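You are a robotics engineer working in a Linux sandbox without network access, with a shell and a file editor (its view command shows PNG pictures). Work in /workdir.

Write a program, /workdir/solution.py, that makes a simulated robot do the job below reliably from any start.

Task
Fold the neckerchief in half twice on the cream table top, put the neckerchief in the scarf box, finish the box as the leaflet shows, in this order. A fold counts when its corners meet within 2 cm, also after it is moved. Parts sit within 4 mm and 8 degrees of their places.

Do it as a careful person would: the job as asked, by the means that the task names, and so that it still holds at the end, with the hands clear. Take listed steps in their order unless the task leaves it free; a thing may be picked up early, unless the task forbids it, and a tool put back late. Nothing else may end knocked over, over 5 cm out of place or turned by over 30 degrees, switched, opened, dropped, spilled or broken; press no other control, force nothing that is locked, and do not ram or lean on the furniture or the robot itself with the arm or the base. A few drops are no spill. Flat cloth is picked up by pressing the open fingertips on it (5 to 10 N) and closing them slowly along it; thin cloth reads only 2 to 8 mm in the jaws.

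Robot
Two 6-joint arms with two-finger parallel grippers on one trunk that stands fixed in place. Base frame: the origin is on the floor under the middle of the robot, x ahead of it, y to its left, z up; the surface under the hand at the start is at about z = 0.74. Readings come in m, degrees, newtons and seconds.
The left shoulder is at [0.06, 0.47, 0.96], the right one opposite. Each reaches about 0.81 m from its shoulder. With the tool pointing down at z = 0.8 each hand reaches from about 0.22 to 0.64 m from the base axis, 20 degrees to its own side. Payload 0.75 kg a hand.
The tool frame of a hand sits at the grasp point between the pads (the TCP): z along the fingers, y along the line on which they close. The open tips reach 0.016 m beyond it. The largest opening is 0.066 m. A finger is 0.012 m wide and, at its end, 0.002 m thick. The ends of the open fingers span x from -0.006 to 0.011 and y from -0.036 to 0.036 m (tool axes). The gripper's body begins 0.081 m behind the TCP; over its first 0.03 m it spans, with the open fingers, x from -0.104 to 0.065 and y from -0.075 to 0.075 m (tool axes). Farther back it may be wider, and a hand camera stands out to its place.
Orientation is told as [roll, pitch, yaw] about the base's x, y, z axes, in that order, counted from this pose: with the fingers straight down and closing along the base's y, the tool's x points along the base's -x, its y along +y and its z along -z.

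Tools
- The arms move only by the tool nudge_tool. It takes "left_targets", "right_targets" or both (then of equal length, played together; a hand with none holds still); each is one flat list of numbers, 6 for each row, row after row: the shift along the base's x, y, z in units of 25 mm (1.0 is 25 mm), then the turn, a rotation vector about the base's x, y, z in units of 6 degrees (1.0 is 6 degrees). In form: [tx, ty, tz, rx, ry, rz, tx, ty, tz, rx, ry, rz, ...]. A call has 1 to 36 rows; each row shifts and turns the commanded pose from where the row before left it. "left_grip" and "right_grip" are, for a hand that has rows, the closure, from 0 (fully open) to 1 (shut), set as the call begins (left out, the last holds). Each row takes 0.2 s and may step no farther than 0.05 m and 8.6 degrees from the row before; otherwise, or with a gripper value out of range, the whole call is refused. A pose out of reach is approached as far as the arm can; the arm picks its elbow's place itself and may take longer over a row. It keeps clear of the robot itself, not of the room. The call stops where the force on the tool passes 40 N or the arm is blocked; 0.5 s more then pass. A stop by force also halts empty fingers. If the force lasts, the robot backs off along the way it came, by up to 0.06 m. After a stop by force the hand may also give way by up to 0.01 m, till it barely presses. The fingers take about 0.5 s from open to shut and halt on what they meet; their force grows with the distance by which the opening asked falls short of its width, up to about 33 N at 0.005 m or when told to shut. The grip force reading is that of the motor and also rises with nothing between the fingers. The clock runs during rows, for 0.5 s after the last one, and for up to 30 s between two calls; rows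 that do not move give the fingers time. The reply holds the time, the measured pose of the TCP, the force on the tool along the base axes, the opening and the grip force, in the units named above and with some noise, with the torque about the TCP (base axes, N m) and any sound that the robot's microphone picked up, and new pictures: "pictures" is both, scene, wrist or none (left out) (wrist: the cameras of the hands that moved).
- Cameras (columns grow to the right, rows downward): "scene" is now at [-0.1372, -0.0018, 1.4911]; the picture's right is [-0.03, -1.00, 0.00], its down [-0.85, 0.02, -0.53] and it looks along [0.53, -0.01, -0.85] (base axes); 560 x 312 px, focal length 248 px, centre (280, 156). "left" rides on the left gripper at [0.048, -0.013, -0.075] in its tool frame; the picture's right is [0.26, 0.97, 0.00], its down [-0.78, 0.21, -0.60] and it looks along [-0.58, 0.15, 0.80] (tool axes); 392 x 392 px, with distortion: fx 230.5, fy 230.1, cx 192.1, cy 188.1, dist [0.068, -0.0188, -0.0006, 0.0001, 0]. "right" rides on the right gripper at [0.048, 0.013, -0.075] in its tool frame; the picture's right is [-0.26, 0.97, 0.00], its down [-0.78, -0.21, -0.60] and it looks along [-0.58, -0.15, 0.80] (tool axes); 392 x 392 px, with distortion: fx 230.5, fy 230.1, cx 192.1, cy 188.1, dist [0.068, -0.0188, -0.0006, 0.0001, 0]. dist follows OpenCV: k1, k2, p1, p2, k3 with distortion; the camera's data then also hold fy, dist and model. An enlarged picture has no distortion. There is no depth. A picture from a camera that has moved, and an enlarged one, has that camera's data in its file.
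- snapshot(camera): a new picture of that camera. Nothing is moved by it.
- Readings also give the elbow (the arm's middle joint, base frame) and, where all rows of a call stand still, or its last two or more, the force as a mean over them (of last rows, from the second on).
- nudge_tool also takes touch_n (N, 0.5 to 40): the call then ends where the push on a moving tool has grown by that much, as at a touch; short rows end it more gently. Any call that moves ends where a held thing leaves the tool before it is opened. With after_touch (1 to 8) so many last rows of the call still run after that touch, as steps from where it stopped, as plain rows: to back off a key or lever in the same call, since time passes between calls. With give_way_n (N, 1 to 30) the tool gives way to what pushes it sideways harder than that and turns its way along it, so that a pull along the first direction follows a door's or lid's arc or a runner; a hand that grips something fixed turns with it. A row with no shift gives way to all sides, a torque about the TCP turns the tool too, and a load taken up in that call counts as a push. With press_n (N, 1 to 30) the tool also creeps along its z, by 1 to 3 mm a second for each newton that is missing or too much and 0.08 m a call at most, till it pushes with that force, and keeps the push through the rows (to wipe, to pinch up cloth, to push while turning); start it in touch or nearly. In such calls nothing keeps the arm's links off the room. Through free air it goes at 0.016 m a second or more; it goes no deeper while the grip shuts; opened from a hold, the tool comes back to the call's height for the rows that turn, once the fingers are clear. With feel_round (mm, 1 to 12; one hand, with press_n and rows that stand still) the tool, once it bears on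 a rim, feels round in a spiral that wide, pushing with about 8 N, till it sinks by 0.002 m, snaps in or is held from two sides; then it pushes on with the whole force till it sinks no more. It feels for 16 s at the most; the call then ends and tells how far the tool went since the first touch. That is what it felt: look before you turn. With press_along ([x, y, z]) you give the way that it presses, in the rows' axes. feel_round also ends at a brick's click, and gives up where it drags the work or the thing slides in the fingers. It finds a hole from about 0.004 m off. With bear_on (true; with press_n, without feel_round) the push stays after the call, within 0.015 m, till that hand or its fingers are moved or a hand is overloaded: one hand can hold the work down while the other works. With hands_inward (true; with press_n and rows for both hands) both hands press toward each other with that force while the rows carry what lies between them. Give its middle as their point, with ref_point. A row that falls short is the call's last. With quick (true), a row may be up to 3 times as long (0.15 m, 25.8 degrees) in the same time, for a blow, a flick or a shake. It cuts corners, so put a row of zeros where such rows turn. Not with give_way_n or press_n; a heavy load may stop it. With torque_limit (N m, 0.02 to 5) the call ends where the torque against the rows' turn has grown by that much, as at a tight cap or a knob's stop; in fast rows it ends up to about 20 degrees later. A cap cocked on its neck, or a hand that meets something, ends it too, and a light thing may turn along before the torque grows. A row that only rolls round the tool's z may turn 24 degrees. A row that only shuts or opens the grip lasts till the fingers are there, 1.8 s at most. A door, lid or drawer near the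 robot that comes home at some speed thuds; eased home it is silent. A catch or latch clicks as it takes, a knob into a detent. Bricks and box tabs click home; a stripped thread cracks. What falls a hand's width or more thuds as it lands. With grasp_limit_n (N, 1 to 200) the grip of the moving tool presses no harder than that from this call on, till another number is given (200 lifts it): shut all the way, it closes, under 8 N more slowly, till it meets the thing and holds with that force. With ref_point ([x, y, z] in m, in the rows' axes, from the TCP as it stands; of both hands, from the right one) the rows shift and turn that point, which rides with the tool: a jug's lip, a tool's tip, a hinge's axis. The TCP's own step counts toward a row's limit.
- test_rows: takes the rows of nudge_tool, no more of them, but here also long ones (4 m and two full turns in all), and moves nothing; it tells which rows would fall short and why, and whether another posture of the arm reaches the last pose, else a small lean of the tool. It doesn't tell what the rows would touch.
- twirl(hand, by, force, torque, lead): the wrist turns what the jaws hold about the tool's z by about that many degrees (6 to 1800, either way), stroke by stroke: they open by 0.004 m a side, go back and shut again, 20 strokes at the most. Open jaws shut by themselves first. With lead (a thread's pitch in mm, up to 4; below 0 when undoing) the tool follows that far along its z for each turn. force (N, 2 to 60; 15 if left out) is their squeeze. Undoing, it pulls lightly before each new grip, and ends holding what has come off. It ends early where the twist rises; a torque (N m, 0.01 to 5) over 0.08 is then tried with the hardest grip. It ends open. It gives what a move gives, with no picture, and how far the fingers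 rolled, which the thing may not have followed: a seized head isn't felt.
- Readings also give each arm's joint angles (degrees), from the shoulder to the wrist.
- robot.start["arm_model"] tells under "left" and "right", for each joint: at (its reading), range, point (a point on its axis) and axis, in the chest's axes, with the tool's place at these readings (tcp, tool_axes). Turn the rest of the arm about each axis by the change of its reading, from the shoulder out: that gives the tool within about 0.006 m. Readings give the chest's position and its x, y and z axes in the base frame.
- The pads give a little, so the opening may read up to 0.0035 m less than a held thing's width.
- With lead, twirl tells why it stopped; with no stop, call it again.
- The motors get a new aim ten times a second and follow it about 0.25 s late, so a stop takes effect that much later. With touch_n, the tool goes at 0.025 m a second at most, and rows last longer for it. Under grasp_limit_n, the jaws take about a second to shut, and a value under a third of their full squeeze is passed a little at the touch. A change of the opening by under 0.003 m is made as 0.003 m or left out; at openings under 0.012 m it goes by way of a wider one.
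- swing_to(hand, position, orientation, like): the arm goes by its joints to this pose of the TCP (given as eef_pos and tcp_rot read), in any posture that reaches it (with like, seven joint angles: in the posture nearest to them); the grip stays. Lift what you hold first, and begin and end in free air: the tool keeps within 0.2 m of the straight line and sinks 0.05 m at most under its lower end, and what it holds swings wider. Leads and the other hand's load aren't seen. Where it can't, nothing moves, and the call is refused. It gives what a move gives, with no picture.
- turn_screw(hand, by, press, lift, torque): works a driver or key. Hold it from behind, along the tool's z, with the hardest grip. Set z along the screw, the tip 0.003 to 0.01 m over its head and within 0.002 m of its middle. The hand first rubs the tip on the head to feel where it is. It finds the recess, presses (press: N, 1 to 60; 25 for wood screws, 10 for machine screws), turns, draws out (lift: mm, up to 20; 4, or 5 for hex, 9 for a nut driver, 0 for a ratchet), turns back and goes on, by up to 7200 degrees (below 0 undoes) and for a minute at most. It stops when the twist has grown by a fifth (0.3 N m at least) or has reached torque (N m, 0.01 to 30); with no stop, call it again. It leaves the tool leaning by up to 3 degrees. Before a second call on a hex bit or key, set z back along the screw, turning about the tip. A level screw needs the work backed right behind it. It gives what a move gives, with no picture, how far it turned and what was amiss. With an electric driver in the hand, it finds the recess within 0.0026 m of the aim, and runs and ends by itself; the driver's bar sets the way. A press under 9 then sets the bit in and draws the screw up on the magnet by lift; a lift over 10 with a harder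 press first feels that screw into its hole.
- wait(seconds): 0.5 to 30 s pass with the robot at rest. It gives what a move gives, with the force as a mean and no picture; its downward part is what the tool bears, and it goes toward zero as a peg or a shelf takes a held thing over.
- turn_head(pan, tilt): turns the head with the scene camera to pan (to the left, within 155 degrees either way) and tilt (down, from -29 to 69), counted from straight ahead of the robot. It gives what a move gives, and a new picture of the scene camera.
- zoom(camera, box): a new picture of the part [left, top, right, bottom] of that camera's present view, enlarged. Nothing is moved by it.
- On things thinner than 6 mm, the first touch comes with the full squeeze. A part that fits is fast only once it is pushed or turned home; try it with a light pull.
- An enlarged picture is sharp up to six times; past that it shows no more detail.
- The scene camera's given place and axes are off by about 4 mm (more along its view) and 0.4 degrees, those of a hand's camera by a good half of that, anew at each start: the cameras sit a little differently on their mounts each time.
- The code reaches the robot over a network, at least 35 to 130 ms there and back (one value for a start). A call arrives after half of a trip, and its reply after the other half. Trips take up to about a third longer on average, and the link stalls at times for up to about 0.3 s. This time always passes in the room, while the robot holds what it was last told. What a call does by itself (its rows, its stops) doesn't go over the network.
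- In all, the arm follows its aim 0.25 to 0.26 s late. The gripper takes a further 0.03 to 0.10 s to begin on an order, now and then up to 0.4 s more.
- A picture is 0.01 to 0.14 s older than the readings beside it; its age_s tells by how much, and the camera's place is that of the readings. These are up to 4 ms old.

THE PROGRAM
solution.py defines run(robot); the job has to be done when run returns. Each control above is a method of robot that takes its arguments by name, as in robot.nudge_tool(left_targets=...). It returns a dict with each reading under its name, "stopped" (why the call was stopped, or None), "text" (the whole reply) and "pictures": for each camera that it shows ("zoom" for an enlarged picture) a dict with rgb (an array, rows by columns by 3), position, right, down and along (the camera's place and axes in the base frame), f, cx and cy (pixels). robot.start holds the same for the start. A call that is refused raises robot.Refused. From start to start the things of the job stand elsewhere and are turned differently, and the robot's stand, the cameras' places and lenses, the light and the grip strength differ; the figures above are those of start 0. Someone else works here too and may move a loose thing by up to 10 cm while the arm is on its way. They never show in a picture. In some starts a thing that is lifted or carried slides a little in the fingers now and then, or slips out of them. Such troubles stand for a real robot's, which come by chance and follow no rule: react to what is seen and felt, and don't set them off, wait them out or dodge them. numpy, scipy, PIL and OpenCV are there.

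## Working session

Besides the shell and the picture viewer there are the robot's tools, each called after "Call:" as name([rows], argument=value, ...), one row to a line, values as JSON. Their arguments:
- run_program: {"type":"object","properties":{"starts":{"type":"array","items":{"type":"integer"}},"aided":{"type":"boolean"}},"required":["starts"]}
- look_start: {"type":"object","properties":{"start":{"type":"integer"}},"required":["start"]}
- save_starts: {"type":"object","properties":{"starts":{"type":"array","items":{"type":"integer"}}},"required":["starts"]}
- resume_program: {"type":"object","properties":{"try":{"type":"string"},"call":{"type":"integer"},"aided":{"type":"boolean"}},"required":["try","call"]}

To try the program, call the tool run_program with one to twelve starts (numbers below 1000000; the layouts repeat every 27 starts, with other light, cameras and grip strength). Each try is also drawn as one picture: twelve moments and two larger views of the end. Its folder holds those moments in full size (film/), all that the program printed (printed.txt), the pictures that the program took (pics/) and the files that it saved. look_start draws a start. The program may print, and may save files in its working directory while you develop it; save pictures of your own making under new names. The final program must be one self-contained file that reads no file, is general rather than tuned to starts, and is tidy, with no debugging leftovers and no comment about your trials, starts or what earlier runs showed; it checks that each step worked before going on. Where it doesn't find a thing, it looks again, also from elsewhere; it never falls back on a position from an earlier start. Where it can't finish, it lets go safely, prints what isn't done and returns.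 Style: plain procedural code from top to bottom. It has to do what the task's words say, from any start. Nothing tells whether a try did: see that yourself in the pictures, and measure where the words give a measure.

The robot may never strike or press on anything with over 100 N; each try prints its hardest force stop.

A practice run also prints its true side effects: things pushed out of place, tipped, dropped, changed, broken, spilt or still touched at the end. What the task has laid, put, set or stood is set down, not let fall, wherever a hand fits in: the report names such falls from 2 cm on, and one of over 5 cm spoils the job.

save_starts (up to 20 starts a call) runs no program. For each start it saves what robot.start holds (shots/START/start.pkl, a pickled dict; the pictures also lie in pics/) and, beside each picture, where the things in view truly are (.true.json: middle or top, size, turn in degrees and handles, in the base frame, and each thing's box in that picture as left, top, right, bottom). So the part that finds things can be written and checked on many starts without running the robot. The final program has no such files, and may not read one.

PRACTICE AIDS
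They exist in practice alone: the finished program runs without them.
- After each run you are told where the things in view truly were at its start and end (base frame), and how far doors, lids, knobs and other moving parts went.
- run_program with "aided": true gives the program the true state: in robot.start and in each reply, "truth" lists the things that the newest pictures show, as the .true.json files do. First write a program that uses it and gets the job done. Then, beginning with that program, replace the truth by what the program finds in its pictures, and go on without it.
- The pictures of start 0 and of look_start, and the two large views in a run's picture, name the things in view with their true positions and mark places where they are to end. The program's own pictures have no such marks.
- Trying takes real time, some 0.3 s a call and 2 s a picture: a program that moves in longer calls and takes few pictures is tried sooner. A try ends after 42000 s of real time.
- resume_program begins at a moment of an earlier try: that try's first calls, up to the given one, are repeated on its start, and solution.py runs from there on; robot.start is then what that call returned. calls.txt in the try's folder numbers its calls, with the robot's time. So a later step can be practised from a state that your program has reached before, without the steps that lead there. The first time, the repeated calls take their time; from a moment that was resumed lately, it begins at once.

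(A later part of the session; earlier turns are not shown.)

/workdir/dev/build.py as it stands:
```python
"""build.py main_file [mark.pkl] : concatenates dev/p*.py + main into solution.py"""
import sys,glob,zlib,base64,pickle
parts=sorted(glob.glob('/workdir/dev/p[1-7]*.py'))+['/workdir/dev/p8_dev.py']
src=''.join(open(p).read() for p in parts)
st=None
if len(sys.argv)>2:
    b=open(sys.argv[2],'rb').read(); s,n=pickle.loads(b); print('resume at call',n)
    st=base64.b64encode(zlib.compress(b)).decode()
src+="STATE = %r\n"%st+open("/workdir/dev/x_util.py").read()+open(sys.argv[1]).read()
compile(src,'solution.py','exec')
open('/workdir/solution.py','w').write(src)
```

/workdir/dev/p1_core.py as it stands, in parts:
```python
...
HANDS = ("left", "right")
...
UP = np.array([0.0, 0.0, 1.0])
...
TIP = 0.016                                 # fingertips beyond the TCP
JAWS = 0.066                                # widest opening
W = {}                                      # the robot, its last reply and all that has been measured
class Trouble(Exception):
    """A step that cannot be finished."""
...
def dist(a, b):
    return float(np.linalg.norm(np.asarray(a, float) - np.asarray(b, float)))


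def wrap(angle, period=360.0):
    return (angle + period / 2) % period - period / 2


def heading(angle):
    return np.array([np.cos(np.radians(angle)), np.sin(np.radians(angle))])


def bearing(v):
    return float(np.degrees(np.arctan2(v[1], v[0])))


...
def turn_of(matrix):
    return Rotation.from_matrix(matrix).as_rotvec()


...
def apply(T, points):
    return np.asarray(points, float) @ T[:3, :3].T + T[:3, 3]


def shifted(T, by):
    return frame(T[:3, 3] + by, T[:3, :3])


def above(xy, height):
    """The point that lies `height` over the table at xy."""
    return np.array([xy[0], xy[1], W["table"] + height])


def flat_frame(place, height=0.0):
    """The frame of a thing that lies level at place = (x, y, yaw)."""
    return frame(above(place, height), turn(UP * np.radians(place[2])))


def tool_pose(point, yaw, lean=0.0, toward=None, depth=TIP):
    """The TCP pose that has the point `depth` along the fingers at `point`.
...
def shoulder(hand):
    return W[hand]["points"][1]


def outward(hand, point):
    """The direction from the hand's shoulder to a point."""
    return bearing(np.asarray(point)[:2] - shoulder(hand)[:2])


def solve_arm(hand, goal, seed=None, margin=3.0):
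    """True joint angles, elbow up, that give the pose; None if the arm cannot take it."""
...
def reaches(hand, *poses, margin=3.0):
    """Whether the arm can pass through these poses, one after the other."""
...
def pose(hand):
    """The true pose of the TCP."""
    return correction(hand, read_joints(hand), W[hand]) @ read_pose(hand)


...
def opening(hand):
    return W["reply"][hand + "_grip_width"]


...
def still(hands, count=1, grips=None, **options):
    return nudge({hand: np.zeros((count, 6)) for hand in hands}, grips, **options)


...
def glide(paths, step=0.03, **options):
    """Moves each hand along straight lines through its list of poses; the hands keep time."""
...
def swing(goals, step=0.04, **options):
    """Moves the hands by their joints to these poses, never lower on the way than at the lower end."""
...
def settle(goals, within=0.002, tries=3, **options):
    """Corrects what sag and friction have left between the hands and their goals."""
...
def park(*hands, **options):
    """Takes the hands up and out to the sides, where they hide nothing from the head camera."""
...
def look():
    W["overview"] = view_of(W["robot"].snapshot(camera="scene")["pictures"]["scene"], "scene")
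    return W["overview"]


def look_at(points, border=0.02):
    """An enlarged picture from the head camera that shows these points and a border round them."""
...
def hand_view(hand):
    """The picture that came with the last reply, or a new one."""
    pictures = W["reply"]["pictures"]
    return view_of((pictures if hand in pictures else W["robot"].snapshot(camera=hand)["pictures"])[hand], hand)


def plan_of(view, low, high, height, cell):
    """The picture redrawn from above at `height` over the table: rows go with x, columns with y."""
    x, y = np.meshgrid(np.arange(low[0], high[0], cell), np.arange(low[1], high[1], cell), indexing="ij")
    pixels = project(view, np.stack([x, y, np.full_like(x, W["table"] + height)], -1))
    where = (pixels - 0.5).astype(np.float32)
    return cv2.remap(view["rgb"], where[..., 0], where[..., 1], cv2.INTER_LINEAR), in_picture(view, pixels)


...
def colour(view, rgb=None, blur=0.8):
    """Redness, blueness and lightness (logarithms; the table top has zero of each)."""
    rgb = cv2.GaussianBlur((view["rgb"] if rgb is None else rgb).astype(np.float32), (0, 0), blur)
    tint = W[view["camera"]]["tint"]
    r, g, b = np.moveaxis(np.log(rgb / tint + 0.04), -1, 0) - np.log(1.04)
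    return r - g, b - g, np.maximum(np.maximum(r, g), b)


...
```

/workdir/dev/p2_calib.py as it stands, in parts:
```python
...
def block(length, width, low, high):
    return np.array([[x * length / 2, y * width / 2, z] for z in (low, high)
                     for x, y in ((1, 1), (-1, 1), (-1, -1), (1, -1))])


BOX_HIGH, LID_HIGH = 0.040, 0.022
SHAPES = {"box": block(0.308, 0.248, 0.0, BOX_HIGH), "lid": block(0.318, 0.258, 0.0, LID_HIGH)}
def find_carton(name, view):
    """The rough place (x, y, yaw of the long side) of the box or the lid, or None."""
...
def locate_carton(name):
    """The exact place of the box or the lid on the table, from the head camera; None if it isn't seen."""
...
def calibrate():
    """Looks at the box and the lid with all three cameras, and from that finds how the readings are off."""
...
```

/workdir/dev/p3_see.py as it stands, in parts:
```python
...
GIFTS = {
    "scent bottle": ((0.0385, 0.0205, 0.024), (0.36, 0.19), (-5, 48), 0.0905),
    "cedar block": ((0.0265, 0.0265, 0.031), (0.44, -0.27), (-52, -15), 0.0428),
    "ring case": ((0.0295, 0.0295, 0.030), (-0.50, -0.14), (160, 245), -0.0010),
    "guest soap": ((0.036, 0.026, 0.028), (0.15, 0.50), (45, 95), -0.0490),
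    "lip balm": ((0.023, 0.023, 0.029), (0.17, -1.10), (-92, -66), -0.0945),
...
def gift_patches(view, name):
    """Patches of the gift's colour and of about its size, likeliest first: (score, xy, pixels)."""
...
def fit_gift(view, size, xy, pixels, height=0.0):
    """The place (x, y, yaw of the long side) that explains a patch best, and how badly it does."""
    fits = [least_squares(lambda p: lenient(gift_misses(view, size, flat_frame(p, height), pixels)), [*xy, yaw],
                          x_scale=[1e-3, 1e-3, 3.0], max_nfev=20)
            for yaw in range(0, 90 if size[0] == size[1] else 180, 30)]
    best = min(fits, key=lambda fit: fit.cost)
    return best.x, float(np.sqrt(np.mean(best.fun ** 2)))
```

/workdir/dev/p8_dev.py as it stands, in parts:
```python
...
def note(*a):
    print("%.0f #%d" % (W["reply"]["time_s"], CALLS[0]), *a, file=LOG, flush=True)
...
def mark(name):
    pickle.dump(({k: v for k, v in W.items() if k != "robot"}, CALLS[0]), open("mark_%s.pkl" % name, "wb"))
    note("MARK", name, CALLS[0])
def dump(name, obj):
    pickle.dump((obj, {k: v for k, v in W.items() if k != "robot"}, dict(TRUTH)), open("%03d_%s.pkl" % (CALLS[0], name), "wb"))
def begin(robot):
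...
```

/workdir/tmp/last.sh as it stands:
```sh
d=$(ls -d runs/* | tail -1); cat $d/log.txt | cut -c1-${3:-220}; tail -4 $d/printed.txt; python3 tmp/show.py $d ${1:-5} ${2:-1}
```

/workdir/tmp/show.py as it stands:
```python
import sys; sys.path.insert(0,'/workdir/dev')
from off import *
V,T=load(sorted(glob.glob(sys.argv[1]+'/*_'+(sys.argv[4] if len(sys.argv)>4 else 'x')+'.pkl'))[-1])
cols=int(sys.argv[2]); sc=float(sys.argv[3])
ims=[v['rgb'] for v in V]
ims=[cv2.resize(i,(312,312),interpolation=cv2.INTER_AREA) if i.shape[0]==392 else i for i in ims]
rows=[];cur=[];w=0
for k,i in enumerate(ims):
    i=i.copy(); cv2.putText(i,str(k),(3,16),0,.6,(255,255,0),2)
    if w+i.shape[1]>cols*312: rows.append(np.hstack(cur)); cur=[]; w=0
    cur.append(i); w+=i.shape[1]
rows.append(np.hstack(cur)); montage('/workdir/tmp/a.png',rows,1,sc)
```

```bash
cd /workdir; cat >> dev/p3_see.py <<'E'


def table_middle():
    """The y of the middle of the free part of the table, between the box and the lid."""
    return W["middle"]


def survey():
    """With the hands out of the way: notes where the box, the lid, the cloth and the gifts are."""
    park(*HANDS)
    for name in SHAPES:
        place = find_carton(name, W["overview"] if name == "lid" else look())
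        if place is not None and dist(place[:2], W[name][:2]) > 0.008:
            W[name] = place
    y = table_middle()
    found, cloth = {}, []
    for side in (1, -1):
        view = look_at([above((x, y + side * across), 0.0) for x in (0.22, 0.8) for across in (-0.03, 0.68)])
        for name in GIFTS:
            for score, xy, _ in gift_patches(view, name):
                if 0.17 < xy[0] < 0.85 and abs(xy[1] - y) < 0.72:
                    on_lid = dist(xy, W["lid"][:2]) < 0.2 and clearance([above(xy, 0.0)], carton_blocks("lid")) < 0.01
                    found.setdefault(name, []).append((score + 2 * on_lid + 8 * max(xy[0] - 0.78, 0), tuple(xy)))
        rgb, seen = plan_of(view, (0.2, y - 0.7), (0.8, y + 0.7), 0.01, 0.005)
        cloth.append(seen & cloth_red(view, rgb))
    W["gifts"] = {name: np.array(min(places)[1]) for name, places in found.items() if min(places)[0] < 2.9}
    cover = cv2.resize((cloth[0] | cloth[1]).astype(np.float32), None, fx=0.25, fy=0.25, interpolation=cv2.INTER_AREA)
    W["cloth"] = np.argwhere(cover > 0.2) * 0.02 + [0.208, y - 0.692]


def cloth_red(view, rgb=None):
    red, blue, _ = colour(view, rgb, 0.6)
    return (red > 0.58) & (blue > -0.08)


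def gift_in(view, name, near, within, height=0.0):
    """The place of the gift as this picture shows it within some distance of `near`, or None."""
    fits = [fit_gift(view, GIFTS[name][0], xy, pixels, height) for _, xy, pixels in gift_patches(view, name)[:3]
            if dist(xy, near[:2]) < within + height]
    place, miss = min(fits, key=lambda fit: fit[1], default=(None, 9))
    note("gift_in", name, view["camera"], place, "%.2f" % miss)
    return place if miss < 1.3 else None
E
cat > dev/p4_gifts.py <<'E'


# ---------------------------------------------------------------- room for the hands

PLATE = [-0.325, 0.0, 0.0, 0.5, 1.0, 0.11]  # blocks: x, y, yaw, half length, half width, height


def carton_blocks(name):
    length, width, _ = SHAPES[name][0]
    if name == "box":
        return np.array([[*W["box"], length, width, BOX_HIGH]])
    return np.array([[*W["lid"], length, width, LID_HIGH], [*W["lid"], 0.04, 0.07, 0.052]])


def blocks_but(*skipped):
    """All that stands in the way, but for the named things."""
    blocks = [[PLATE]] + [carton_blocks(name) for name in SHAPES if name not in skipped]
    blocks += [[[*xy, 0, 0.017, 0.017, 0.035]] for name, xy in W["gifts"].items() if name not in skipped]
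    blocks += [[[*xy, 0, 0.01, 0.01, W["cloth high"]]] for xy in W["cloth"] if "cloth" not in skipped]
    return np.vstack(blocks)


def clearance(points, blocks):
    """The least distance from the points to the blocks; below zero inside one."""
    d = np.asarray(points)[:, None] - np.c_[blocks[:, :2], W["table"] + blocks[:, 5]]
    c, s = heading(blocks[:, 2])
    out = np.stack([abs(d[..., 0] * c + d[..., 1] * s) - blocks[:, 3],
                    abs(d[..., 1] * c - d[..., 0] * s) - blocks[:, 4], d[..., 2]], -1)
    return float((np.linalg.norm(np.maximum(out, 0), axis=-1) + np.minimum(out.max(-1), 0)).min())


def gripper_points(T, width):
    fingers = [[x, side * (width / 2 + 0.002 + 0.3 * back), TIP - back] for back in (0, 0.012, 0.025, 0.045, 0.07)
               for side in (-1, 1) for x in (-0.006 - 0.1 * back, 0.008 + 0.1 * back)]
    body = [[x, y, -0.081] for x, y in ((0.02, -0.075), (0.02, 0.075), (-0.02, -0.075), (-0.02, 0.075),
                                        (0.06, -0.02), (0.06, 0.02), (0.03, 0.0))]
    return apply(T, fingers + body + [[-0.104, -0.03, -0.105], [-0.104, 0.03, -0.105]])


def touch_down(hand, force=3.0, **options):
    return still([hand], 4, press_n=force, press_along=[0, 0, -1], **options)


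def lift(hands, by, **options):
    return glide({hand: [shifted(pose(hand), UP * by)] for hand in hands}, step=0.015, **options)


def back_off(hand, by):
    """Draws the fingers back along their own line."""
    glide({hand: [shifted(pose(hand), -by * pose(hand)[:3, 2])]}, step=0.015)


def over_all(hand, goal, **options):
    """Takes the empty hand to a pose by a way that passes over everything on the table."""
    for T in (pose(hand), goal):
        short = W["table"] + 0.11 - apply(T, [0, 0, TIP])[2]
        high = shifted(T, UP * short)
        if short > 0.01 and reaches(hand, high):
            swing({hand: high}, step=0.035)
    swing({hand: goal}, step=0.03, **options)


# ---------------------------------------------------------------- the gifts

GIFT_SQUEEZE = 15
POCKET_ROW, POCKET_TOP, POCKET_FLOOR = 0.123, 0.016, 0.004


def grip_pose(place, grip, height=0.0):
    """The tool's pose on a gift that stands at place; grip: the yaw from the gift's own, and the lean."""
    return tool_pose(above(place, 0.017 + height), place[2] + grip[0], grip[1], depth=TIP - 0.003)


def grip_width(name, grip):
    return GIFTS[name][0][0 if round(grip[0] / 90) % 2 else 1]


def pose_cost(hand, T, width, blocks, room):
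    """How awkward a pose over the table is; None if the hand cannot take it and come to it along its fingers."""
    q = solve_arm(hand, T)
    if q is None or not reaches(hand, shifted(T, -0.06 * T[:3, 2])) or not reaches(hand, shifted(T, UP * 0.04)):
        return None
    return 0.4 * abs(q[5]) + 300 * max(room - clearance(gripper_points(T, width), blocks), 0)


def plan_grip(hand, name, place, turns, leans, height=0.0):
    """The best grip among these turns and leans, with its cost; the grip is None if there is none."""
    blocks, best = blocks_but(name, *["box", "cloth"] * (height > 0)), (None, np.inf)
    for yaw in turns:
        for lean in leans:
            grip = yaw, lean if abs(wrap(place[2] + yaw - outward(hand, place))) < 90 else -lean
            cost = pose_cost(hand, grip_pose(place, grip, height), grip_width(name, grip) + 0.02, blocks, 0.006)
            if cost is not None:
                cost += abs(grip[1]) / 20 + abs(wrap(yaw, 90)) / 10
                best = min(best, (grip, cost), key=lambda choice: choice[1])
                break
    return best


def any_grip(hand, name, place, height=0.0):
    return plan_grip(hand, name, place, range(0, 360, 15), range(0, 61, 6), height)


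def holds(hand, width):
    return width - 0.005 < opening(hand) < width + 0.003


def take_gift(hand, name, place, grip, height=0.0):
    """Looks at the gift from close by and grips it. Gives the gift's frame in the tool's, or None."""
    width = grip_width(name, grip)
    T = grip_pose(place, grip, height)
    over_all(hand, shifted(T, -0.06 * T[:3, 2]), grips={hand: JAWS}, rest=2, pictures="wrist")
    seen = gift_in(hand_view(hand), name, place, 0.012, height)
    period = 90 if GIFTS[name][0][0] == GIFTS[name][0][1] else 180
    if seen is None or abs(wrap(seen[2] - place[2], period)) > 20:
        return None
    place = np.r_[seen[:2], place[2] + wrap(seen[2] - place[2], period)]
    T = grip_pose(place, grip, height)
    near = shifted(T, -0.03 * T[:3, 2])
    glide({hand: [near]}, step=0.015, rest=1, grips={hand: width + 0.02 + 0.0004 * abs(wrap(grip[0], 90))})
    settle({hand: near})
    glide({hand: [T]}, step=0.01, rest=1)
    settle({hand: T}, 0.0015)
    note("at grip", (pose(hand) - T)[:3, 3] * 1000)
    still([hand], 5, {hand: 0}, grasp_limit_n=GIFT_SQUEEZE)
    note("gripped", opening(hand), W["reply"][hand + "_gripper_force"], (pose(hand) - T)[:3, 3] * 1000)
    if not holds(hand, width):
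        still([hand], 3, {hand: min(opening(hand) + 0.02, JAWS)})
        back_off(hand, 0.06)
        return None
    place[2] += wrap(grip[0], 90)           # the jaws have turned it square to themselves, and centred it
    held = np.linalg.inv(pose(hand)) @ flat_frame(place, height)
    held[1, 3] = 0.0
    return held


def low_path(hand, held, corners, goal, blocks, gap_below=0.014):
    """Poses that carry a held thing upright to just over its goal (x, y, yaw), no higher than need be."""
    now = pose(hand) @ held
    start = np.r_[now[:2, 3], bearing(now[:, 0])]
    roll = [wrap(bearing(-(flat_frame(place) @ np.linalg.inv(held))[:, 1][[1, 0]] * [-1, 1]) - outward(hand, place))
            for place in (start, goal)]
    spin = roll[1] - roll[0] + outward(hand, goal) - outward(hand, start)
    count = int(max(dist(start[:2], goal[:2]) / 0.02, abs(spin) / 7)) + 2
    places = np.linspace(start, [goal[0], goal[1], start[2] + spin], count)
    heights = []
    for place in places:
        points = np.vstack([apply(flat_frame(place), corners),
                            gripper_points(flat_frame(place) @ np.linalg.inv(held), opening(hand))])
        height = gap_below
        while height < 0.12 and clearance(points + UP * height, blocks) < gap_below:
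            height += 0.005
        heights.append(height)
    heights = [max(height - 0.012 * max(abs(i - k) - 1, 0) for k, height in enumerate(heights)) for i in range(count)]
    return [flat_frame(place, height) @ np.linalg.inv(held) for place, height in zip(places, heights)]


def carry_gift(hand, name, held, goal):
    """Carries the gift to just over its goal; False if it has left the fingers."""
    size, width = GIFTS[name][0], opening(hand)
    path = low_path(hand, held, block(*size[:2], 0, 0.01), goal, blocks_but(name))
    for poses in (path[:1], path[1:]):
        glide({hand: poses}, step=0.021, rest=1)
        settle({hand: poses[-1]}, 0.005, 1)
        if opening(hand) < width - 0.005:
            return False
    return True


def set_down(hand, held, place, height=0.0):
    """Lowers what the hand holds till it stands, and lets go."""
    goal = flat_frame(place, height + 0.003) @ np.linalg.inv(held)
    glide({hand: [goal]}, step=0.008, rest=1)
    touch_down(hand)
    note("set down", ((pose(hand) @ held) - flat_frame(place, height))[:3, 3] * 1000)
    still([hand], 3, {hand: min(opening(hand) + 0.016, JAWS)})
    back_off(hand, 0.06)


def free_spot(hand, name, grip, price):
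    """The place for the gift, on bare table and clear of all else, that has the lowest price(xy)."""
    blocks, y = blocks_but(name), table_middle()
    spots = [(price(xy), xy) for xy in np.mgrid[0.26:0.63:0.02, y - 0.64:y + 0.65:0.02].reshape(2, -1).T
             if 0.24 < dist(xy, shoulder(hand)[:2]) < 0.68]
    spots = [(cost + 60 * max(0.06 - room, 0), xy) for cost, xy in spots if cost < np.inf
             for room in [clearance([above(xy, 0.0)], blocks)] if room > 0.035]
    best = (None, np.inf)
    for cost, xy in sorted(spots, key=lambda spot: spot[0])[:25]:
        for yaw in range(0, 360, 45):
            awkward = pose_cost(hand, grip_pose([*xy, yaw], grip), grip_width(name, grip) + 0.016, blocks, 0.015)
            if awkward is not None:
                best = min(best, (np.r_[xy, yaw], cost + awkward), key=lambda choice: choice[1])
    return best[0]


def move_gift(hand, name, place, price, height=0.0):
    """Moves a gift to a free spot of the table."""
    grip = any_grip(hand, name, place, height)[0]
    goal = None if grip is None else free_spot(hand, name, (round(grip[0] / 90) * 90, grip[1]), price)
    note("move", hand, name, place, grip, goal)
    if goal is None:
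        raise Trouble(f"the {name} cannot be reached")
    held = take_gift(hand, name, place, grip, height)
    if held is not None and carry_gift(hand, name, held, goal):
        set_down(hand, held, goal)


def locate_gift(name):
    """The place of a gift that the last survey has found, and the height of what it stands on."""
    xy = W["gifts"].get(name)
    if xy is not None:
        view = look_at([above(xy, 0.015)], 0.04)
        place = gift_in(view, name, xy, 0.02)
        if place is not None:
            return place, 0.0
    return None, 0.0


def in_cloth_zone(xy, margin=0.0):
    return xy[0] < 0.69 + margin and abs(xy[1] - table_middle()) < 0.29 + margin


def clear_the_table():
    """Moves the gifts that stand where the cloth is to be spread to one side."""
    for attempt in range(14):
        survey()
        inside = [name for name, xy in W["gifts"].items() if in_cloth_zone(xy)]
        if not inside:
            return
        name = sorted(inside, key=lambda name: W["gifts"][name][0])[attempt // 7 % len(inside)]
        place, height = locate_gift(name)
        if place is None:
            continue
        hand = min(HANDS, key=lambda hand: any_grip(hand, name, place, height)[1] + 1.5 * (hand == "left"))
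        move_gift(hand, name, place, lambda xy: np.inf if in_cloth_zone(xy, 0.03) else
                  3 * dist(xy, place[:2]) + 20 * max(dist(xy, shoulder(hand)[:2]) - 0.53, 0), height)
    raise Trouble("the table could not be cleared for the cloth")


def pocket_place(name):
    return np.r_[apply(flat_frame(W["box"]), [POCKET_ROW, GIFTS[name][3], 0])[:2], W["box"][2] + 90]


def seat_gift(name, place, grip):
    """Takes the gift with upright fingers and feels it into its pocket."""
    hand = "right"
    box = locate_carton("box")[0]
    if box is None:
        return False
    W["box"] = box
    held = take_gift(hand, name, place, grip)
    if held is None:
        return False
    goal = pocket_place(name)
    goal[2] = W["box"][2] + (90 if name == "scent bottle" else 0) - grip[0]
    if not carry_gift(hand, name, held, goal):
        return False
    over = flat_frame(goal, POCKET_TOP + 0.006) @ np.linalg.inv(held)
    glide({hand: [over]}, step=0.01, rest=1)
    settle({hand: over}, 0.0008, 4)
    still([hand], pictures="wrist"); dump("over", (hand_view(hand), held, goal, name))
    def off(tag):
        T = np.linalg.inv(flat_frame(goal)) @ pose(hand) @ held
        note(tag, T[:3, 3] * 1000, np.degrees(turn_of(T[:3, :3])), W["reply"][hand + "_ft_force"], opening(hand))
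    off("over")
    still([hand], 5, press_n=2); off("touch")
    if (pose(hand) @ held)[2, 3] > W["table"] + POCKET_FLOOR + 0.005:
        still([hand], 5, press_n=8, feel_round=5); off("felt"); note(W["reply"]["text"][:300].replace("\n", "|"))
    still([hand], 4, press_n=6); off("pressed")
    seated = (pose(hand) @ held)[2, 3] < W["table"] + POCKET_FLOOR + 0.005
    still([hand], 3, {hand: opening(hand) + 0.008})
    back_off(hand, 0.06)
    return seated


def pack_gift(name):
    size = GIFTS[name][0]
    for attempt in range(6):
        survey()
        place, height = locate_gift(name)
        if place is None:
            continue
        turns = (0, 90, 180, 270) if size[0] == size[1] else (0, 180) if name == "scent bottle" else (90, 270)
        grip, cost = plan_grip("right", name, place, turns, [0])
        note("pack", name, place, grip, cost)
        if cost < 2.0 and height == 0:
            seated = seat_gift(name, place, grip)
            note("SEATED", name, seated)
            return
        elif any_grip("right", name, place, height)[1] < 3.0:
            move_gift("right", name, place, lambda xy: 5 * dist(xy, (0.42, W["box"][1] + 0.22)), height)
        else:
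            move_gift("left", name, place, lambda xy: 15 * dist(xy, (0.33, -0.02)), height)
    raise Trouble(f"the {name} is not in its pocket")
E
python3 - <<'E'
s=open('/workdir/dev/p2_calib.py').read()
s=s.replace('''            look()
            return
''','''            W["middle"] = W["box"][1] + 0.385
            look()
            return
''')
open('/workdir/dev/p2_calib.py','w').write(s)
E
cat > dev/m_g.py <<'E'
def run(robot):
    V=[]
    try:
        if begin(robot): calibrate(); mark('cal')
        W['middle']=W['box'][1]+.385; W['cloth high']=.05
        clear_the_table(); mark('clear'); note(W['gifts'])
        for name in GIFTS:
            pack_gift(name)
        park(*HANDS); V.append(look_at([above(W['box'][:2]+[.12,.12],.03),above(W['box'][:2]+[.12,-.12],.03)],.02))
    except Exception as e:
        import traceback; note('EXC',traceback.format_exc()[-600:])
    dump('x',V)
E
python3 dev/build.py dev/m_g.py runs/037_start3/mark_cal.pkl
```

```text
resume at call 20
```

Call:
resume_program(try="037_start3", call=20, aided=true)

```text
start 3: the program ran to its end; ended at 599 s after 314 calls; force stops 0; side effects: none; picture: runs/038_start3/film.png
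truly, at the start (base frame, m): neckerchief middle [0.424, -0.053, 0.758], its own corners [[0.427, 0.051, 0.741], [0.36, -0.06, 0.741], [0.418, -0.197, 0.741], [0.545, -0.014, 0.743]], 24% lying open; cream table top top [0.56, 0.0, 0.74], turned -90.0 degrees; scarf box top [0.359, -0.385, 0.744], turned -90.0 degrees; scarf box lid middle [0.39, 0.458, 0.766], turned -3.0 degrees; scent bottle middle [0.447, 0.209, 0.756], turned -179.0 degrees; cedar block middle [0.602, 0.135, 0.755], turned 47.0 degrees; ring case middle [0.545, 0.248, 0.755], turned -84.0 degrees; guest soap middle [0.658, -0.32, 0.754], turned 150.0 degrees; lip balm middle [0.594, -0.331, 0.754], turned -82.0 degrees; scarf box middle [0.39, -0.385, 0.76], turned -90.0 degrees
truly, at the end (base frame, m): neckerchief middle [0.424, -0.053, 0.758], its own corners [[0.427, 0.051, 0.741], [0.36, -0.06, 0.741], [0.418, -0.197, 0.741], [0.545, -0.014, 0.743]], 24% lying open; cream table top top [0.56, 0.0, 0.74], turned -90.0 degrees; scarf box top [0.365, -0.379, 0.744], turned -88.0 degrees; scarf box lid middle [0.39, 0.458, 0.766], turned -3.0 degrees; scent bottle middle [0.515, -0.281, 0.76], turned 93.0 degrees; cedar block middle [0.517, -0.329, 0.759], turned 3.0 degrees; ring case middle [0.518, -0.373, 0.759], turned -178.0 degrees; guest soap middle [0.52, -0.421, 0.758], turned 93.0 degrees; lip balm middle [0.523, -0.467, 0.758], turned -87.0 degrees; scarf box middle [0.396, -0.377, 0.76], turned -88.0 degrees
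```

```bash
cd /workdir; cut -c1-330 $(ls -d runs/* | tail -1)/log.txt
```

```text
41 #24 gift_in scent bottle scene [  0.45    0.21  180.564] 0.36
41 #24 move left scent bottle [  0.45    0.21  180.564] (180, 0) [  0.58    0.362 180.   ]
51 #26 gift_in scent bottle left [ 0.449  0.211 -0.474] 0.51
54 #28 at grip [-0.392  0.404  0.331]
56 #29 gripped 0.0202 12.6 [-1.507  1.91  -0.749]
66 #35 set down [ 3.193 -0.72   0.024]
74 #43 gift_in ring case scene [0.547 0.249 6.053] 0.32
74 #43 move left ring case [0.547 0.249 6.053] (0, 0) [0.58  0.442 0.   ]
83 #45 gift_in ring case left [0.547 0.249 4.138] 0.47
87 #48 at grip [-0.234 -0.074  0.469]
89 #49 gripped 0.0294 13.9 [-0.944  1.052 -1.616]
99 #55 set down [ 0.305  3.545 -0.522]
107 #63 gift_in cedar block scene [ 0.603  0.137 47.28 ] 0.22
107 #63 move left cedar block [ 0.603  0.137 47.28 ] (270, 12) [ 0.58   0.522 90.   ]
120 #65 gift_in cedar block left [ 0.603  0.137 46.128] 0.31
126 #71 at grip [ 0.433 -1.017 -0.243]
128 #72 gripped 0.0263 12.3 [ 1.329 -1.799 -0.255]
141 #78 set down [ 0.415 -0.385 -1.505]
148 #85 MARK clear 85
148 #85 {'scent bottle': array([0.581, 0.36 ]), 'cedar block': array([0.582, 0.521]), 'ring case': array([0.581, 0.445]), 'guest soap': array([ 0.66 , -0.316]), 'lip balm': array([ 0.597, -0.329])}
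148 #89 gift_in scent bottle scene [ 0.583  0.361 -0.644] 0.38
148 #89 pack scent bottle [ 0.583  0.361 -0.644] None inf
148 #89 move left scent bottle [ 0.583  0.361 -0.644] (0, 0) [  0.28   -0.018 315.   ]
158 #91 gift_in scent bottle left [ 0.583  0.362 -2.8  ] 0.52
165 #97 at grip [-0.521  1.013 -0.143]
167 #98 gripped 0.0202 13.0 [-2.019  1.111 -1.335]
182 #104 set down [ 1.386 -4.642  0.666]
192 #112 gift_in scent bottle scene [  0.282  -0.021 -44.98 ] 0.29
192 #112 pack scent bottle [  0.282  -0.021 -44.98 ] (180, 0) 0.4974181603951216
201 #116 gift_in scent bottle right [  0.278  -0.021 136.657] 0.41
208 #123 at grip [0.634 0.831 0.164]
211 #124 gripped 0.0202 12.5 [ 0.749 -0.245 -0.543]
226 #134 over [ 0.753 -0.723 20.751] [-0.226  0.097 -0.105] [-2.8, -0.4, 0.9] 0.0202
228 #135 touch [ 0.9   -0.919 15.724] [-0.423 -0.011 -0.115] [-4.1, -0.5, 2.1] 0.0202
246 #136 felt [-7.326  4.157  2.417] [0.478 0.402 0.96 ] [5.0, 6.9, 8.8] 0.0202
246 #136 time_s: 245.6|left_eef_pos: [0.2976, 0.6614, 1.0592]|left_tcp_rot: [-0.9, -1.7, -1.3]|left_ft_force: [-0.1, 0.3, -0.1]|left_mean force: [1.13, 0.8, 0.09]|left_ft_torque: [-0.02, 0.04, 0.03]|left_grip_width: 0.0364|left_gripper_force: 0.0|left_joint angles: [-40.0, -10.7, 0.0, 102.0, 1.7, 88.0, -41.3
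247 #137 pressed [-7.265  4.209  2.417] [0.579 0.505 1.057] [4.3, 6.0, 8.6] 0.0202
250 #139 SEATED scent bottle True
254 #145 gift_in cedar block scene [ 0.582  0.521 -1.372] 0.37
254 #145 pack cedar block [ 0.582  0.521 -1.372] None inf
254 #145 move left cedar block [ 0.582  0.521 -1.372] (0, 0) [  0.28   -0.018 315.   ]
263 #147 gift_in cedar block left None 9.00
266 #153 gift_in cedar block scene [ 0.627  0.481 92.17 ] 0.53
266 #153 pack cedar block [ 0.627  0.481 92.17 ] None inf
266 #153 move left cedar block [ 0.627  0.481 92.17 ] (270, 0) [ 0.28  -0.018 45.   ]
275 #155 gift_in cedar block left [ 0.627  0.482 91.775] 0.27
284 #163 at grip [-3.725  1.401 -2.849]
286 #164 gripped 0.0263 13.3 [-2.207  1.203 -3.151]
302 #171 set down [ 0.121 -3.059  0.691]
312 #179 gift_in cedar block scene [ 0.282 -0.021 44.701] 0.26
312 #179 pack cedar block [ 0.282 -0.021 44.701] (0, 0) 0.13280914045720013
321 #183 gift_in cedar block right [ 0.279 -0.021 45.275] 0.27
327 #188 at grip [ 0.5   -0.212 -0.553]
329 #189 gripped 0.0263 13.6 [-1.12  -0.494 -1.353]
344 #199 over [-2.391 -1.421 21.083] [-0.17   0.526 -0.204] [-4.1, -0.6, 2.2] 0.0263
346 #200 touch [-0.81  -0.92  16.579] [-0.068  0.227 -0.221] [-3.0, -1.1, 2.7] 0.0263
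346 #201 !! nudge_tool stopped in row 5 (right hand): it sank and bears again, or is held from two sides; the commanded pose is now the measured one []
349 #201 felt [1.312 0.545 3.742] [ 0.12  -0.274 -0.162] [3.0, 1.6, 3.2] 0.0263
349 #201 time_s: 348.6|left_eef_pos: [0.3009, 0.6629, 1.0593]|left_tcp_rot: [-1.0, -1.8, -1.3]|left_ft_force: [2.3, 1.0, 1.3]|left_mean force: [2.1, 1.16, 0.36]|left_ft_torque: [-0.08, 0.11, 0.03]|left_grip_width: 0.0423|left_gripper_force: 0.1|left_joint angles: [-39.9, -10.0, 0.0, 101.3, 1.9, 88.1, -41.3]|
350 #202 pressed [4.546 1.552 3.987] [ 0.337 -1.069 -0.177] [-3.0, -0.6, 12.0] 0.0263
353 #204 SEATED cedar block True
357 #210 gift_in ring case scene [ 0.58   0.445 -2.841] 0.25
357 #210 pack ring case [ 0.58   0.445 -2.841] None inf
357 #210 move left ring case [ 0.58   0.445 -2.841] (0, 0) [  0.28   -0.018 315.   ]
366 #212 gift_in ring case left [ 0.58   0.445 -1.37 ] 0.73
369 #214 at grip [-0.396 -0.103  0.154]
371 #215 gripped 0.0294 12.7 [-2.295 -0.213 -2.629]
386 #222 set down [ 1.817 -4.981  0.673]
397 #230 gift_in ring case scene [ 0.282 -0.022 45.066] 0.20
397 #230 pack ring case [ 0.282 -0.022 45.066] (0, 0) 0.12960428503750984
405 #234 gift_in ring case right [ 0.28  -0.021 46.692] 0.47
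410 #237 at grip [ 0.046 -0.905  0.152]
412 #238 gripped 0.0294 13.5 [ 0.037 -1.894 -1.972]
425 #245 over [-0.049 -0.199 21.79 ] [-0.094  0.057  0.244] [1.3, 0.7, 2.1] 0.0294
426 #246 touch [-0.995 -0.63  15.963] [-0.113  0.253  0.232] [0.8, 0.9, 2.6] 0.0294
444 #247 felt [-0.018  5.624  3.979] [-0.423  0.473 -0.379] [-12.4, -4.5, 10.9] 0.0291
444 #247 time_s: 444.3|left_eef_pos: [0.298, 0.6637, 1.0597]|left_tcp_rot: [-1.2, -1.6, -1.3]|left_ft_force: [1.8, 0.0, 1.1]|left_mean force: [1.72, 1.05, 0.25]|left_ft_torque: [0.02, 0.03, 0.03]|left_grip_width: 0.0454|left_gripper_force: 0.1|left_joint angles: [-40.4, -10.2, 0.0, 101.4, 2.0, 88.4, -41.8]|l
446 #248 pressed [0.296 6.148 4.086] [-0.326  0.475 -0.38 ] [-8.1, -4.3, 6.5] 0.0291
448 #250 SEATED ring case True
453 #256 gift_in guest soap scene [  0.661  -0.318 150.216] 0.37
453 #256 pack guest soap [  0.661  -0.318 150.216] None inf
453 #256 move right guest soap [  0.661  -0.318 150.216] (180, 12) [  0.32   -0.178 225.   ]
461 #258 gift_in guest soap right [  0.661  -0.316 -28.663] 0.34
466 #262 at grip [1.144 0.085 0.452]
468 #263 gripped 0.0252 12.7 [ 2.168  0.081 -2.524]
481 #269 set down [-0.029  0.546 -0.933]
488 #277 gift_in guest soap scene [ 0.321 -0.178 44.419] 0.30
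488 #277 pack guest soap [ 0.321 -0.178 44.419] (90, 0) 0.6014664526490325
495 #281 gift_in guest soap right [ 0.319 -0.179 45.341] 0.28
498 #283 at grip [-0.877  0.031 -0.293]
500 #284 gripped 0.0353 13.0 [-1.278 -0.449 -0.498]
515 #294 over [ 1.053 -1.969 20.947] [-0.42  -0.088  0.09 ] [-8.1, -1.1, 1.5] 0.0353
517 #295 touch [ 0.956 -1.795 16.008] [-0.422 -0.094  0.08 ] [-6.8, -1.0, 2.3] 0.0353
535 #296 felt [-3.278 -0.156  2.537] [ 0.359 -0.385 -0.771] [-10.1, -6.9, 10.6] 0.0353
535 #296 time_s: 534.8|left_eef_pos: [0.2978, 0.6635, 1.0604]|left_tcp_rot: [-1.2, -1.8, -1.3]|left_ft_force: [-0.4, 0.2, 0.0]|left_mean force: [0.11, 0.01, 0.03]|left_ft_torque: [0.02, 0.02, 0.04]|left_grip_width: 0.0454|left_gripper_force: 0.0|left_joint angles: [-40.4, -10.4, 0.0, 101.5, 2.0, 88.4, -41.9]
536 #297 pressed [-3.293 -0.209  2.639] [ 0.259 -0.386 -0.767] [-6.8, -3.6, 7.0] 0.0353
539 #299 SEATED guest soap True
543 #305 gift_in lip balm scene [ 0.597 -0.329  8.326] 0.45
543 #305 pack lip balm [ 0.597 -0.329  8.326] (0, 0) 0.04481513528958452
550 #309 gift_in lip balm right [ 0.597 -0.327 10.131] 0.45
557 #315 at grip [ 0.178 -0.697 -1.182]
559 #316 gripped 0.0221 13.4 [ 0.478 -0.709 -1.182]
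572 #326 over [-2.089 -0.433 20.734] [ 0.132  0.465 -0.22 ] [-10.0, -0.6, 1.7] 0.0221
573 #327 touch [-1.671 -0.374 15.612] [ 0.126  0.466 -0.231] [-6.3, -0.7, 2.9] 0.0221
591 #328 felt [3.336 4.029 3.438] [-0.273  0.282 -0.654] [-12.8, -0.9, 10.9] 0.0221
591 #328 time_s: 591.1|left_eef_pos: [0.2978, 0.6635, 1.0605]|left_tcp_rot: [-1.2, -1.8, -1.3]|left_ft_force: [-0.6, 0.4, -0.3]|left_mean force: [0.01, 0.0, 0.03]|left_ft_torque: [-0.03, 0.04, -0.03]|left_grip_width: 0.0454|left_gripper_force: 0.1|left_joint angles: [-40.4, -10.4, 0.0, 101.5, 2.0, 88.4, -41.
592 #329 pressed [3.642 4.271 3.544] [-0.173  0.285 -0.752] [-11.5, -0.5, 7.0] 0.0221
595 #331 SEATED lip balm True
```

```bash
cd /workdir
cat > dev/m_x.py <<'E'
@guarded
def run(V):
    W['middle']=W['box'][1]+.385; W['cloth high']=.05
    survey(); L=W['lid']; V.append(look_at([above(L,.03)],.03)); V.append(look_at([[.78,-.2,.76],[.78,-.6,.76],[.85,-.2,1.0],[.85,-.6,1.0]],.01))
    h='left'
    for yaw,lean,d in ((L[2]-90,0,.04),(L[2]-90,40,.05),(L[2],40,.05),(L[2]-180,40,.05)):
        T=tool_pose(above(L,.045),yaw,lean); T=shifted(T,-d*T[:3,2])
        if reaches(h,T): over_all(h,T,rest=2,pictures='wrist',grips={h:JAWS}); V.append(hand_view(h))
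E
python3 dev/build.py dev/m_x.py runs/037_start3/mark_cal.pkl
```

```text
resume at call 20
```

Call:
resume_program(try="037_start3", call=20, aided=true)

```text
start 3: the program ran to its end; ended at 61 s after 13 calls; force stops 0; side effects: none; picture: runs/039_start3/film.png
truly, at the start (base frame, m): neckerchief middle [0.424, -0.053, 0.758], its own corners [[0.427, 0.051, 0.741], [0.36, -0.06, 0.741], [0.418, -0.197, 0.741], [0.545, -0.014, 0.743]], 24% lying open; cream table top top [0.56, 0.0, 0.74], turned -90.0 degrees; scarf box top [0.359, -0.385, 0.744], turned -90.0 degrees; scarf box lid middle [0.39, 0.458, 0.766], turned -3.0 degrees; scent bottle middle [0.447, 0.209, 0.756], turned -179.0 degrees; cedar block middle [0.602, 0.135, 0.755], turned 47.0 degrees; ring case middle [0.545, 0.248, 0.755], turned -84.0 degrees; guest soap middle [0.658, -0.32, 0.754], turned 150.0 degrees; lip balm middle [0.594, -0.331, 0.754], turned -82.0 degrees; scarf box middle [0.39, -0.385, 0.76], turned -90.0 degrees
truly, at the end (base frame, m): neckerchief middle [0.424, -0.053, 0.758], its own corners [[0.427, 0.051, 0.741], [0.36, -0.06, 0.741], [0.418, -0.197, 0.741], [0.545, -0.014, 0.743]], 24% lying open; cream table top top [0.56, 0.0, 0.74], turned -90.0 degrees; scarf box top [0.359, -0.385, 0.744], turned -90.0 degrees; scarf box lid middle [0.39, 0.458, 0.766], turned -3.0 degrees; scent bottle middle [0.447, 0.209, 0.756], turned -179.0 degrees; cedar block middle [0.602, 0.135, 0.755], turned 47.0 degrees; ring case middle [0.545, 0.248, 0.755], turned -84.0 degrees; guest soap middle [0.658, -0.32, 0.754], turned 150.0 degrees; lip balm middle [0.594, -0.331, 0.754], turned -82.0 degrees; scarf box middle [0.39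, -0.385, 0.76], turned -90.0 degrees
```

```bash
cd /workdir; sh tmp/last.sh 4 1.2
```

```text
(no output)
```

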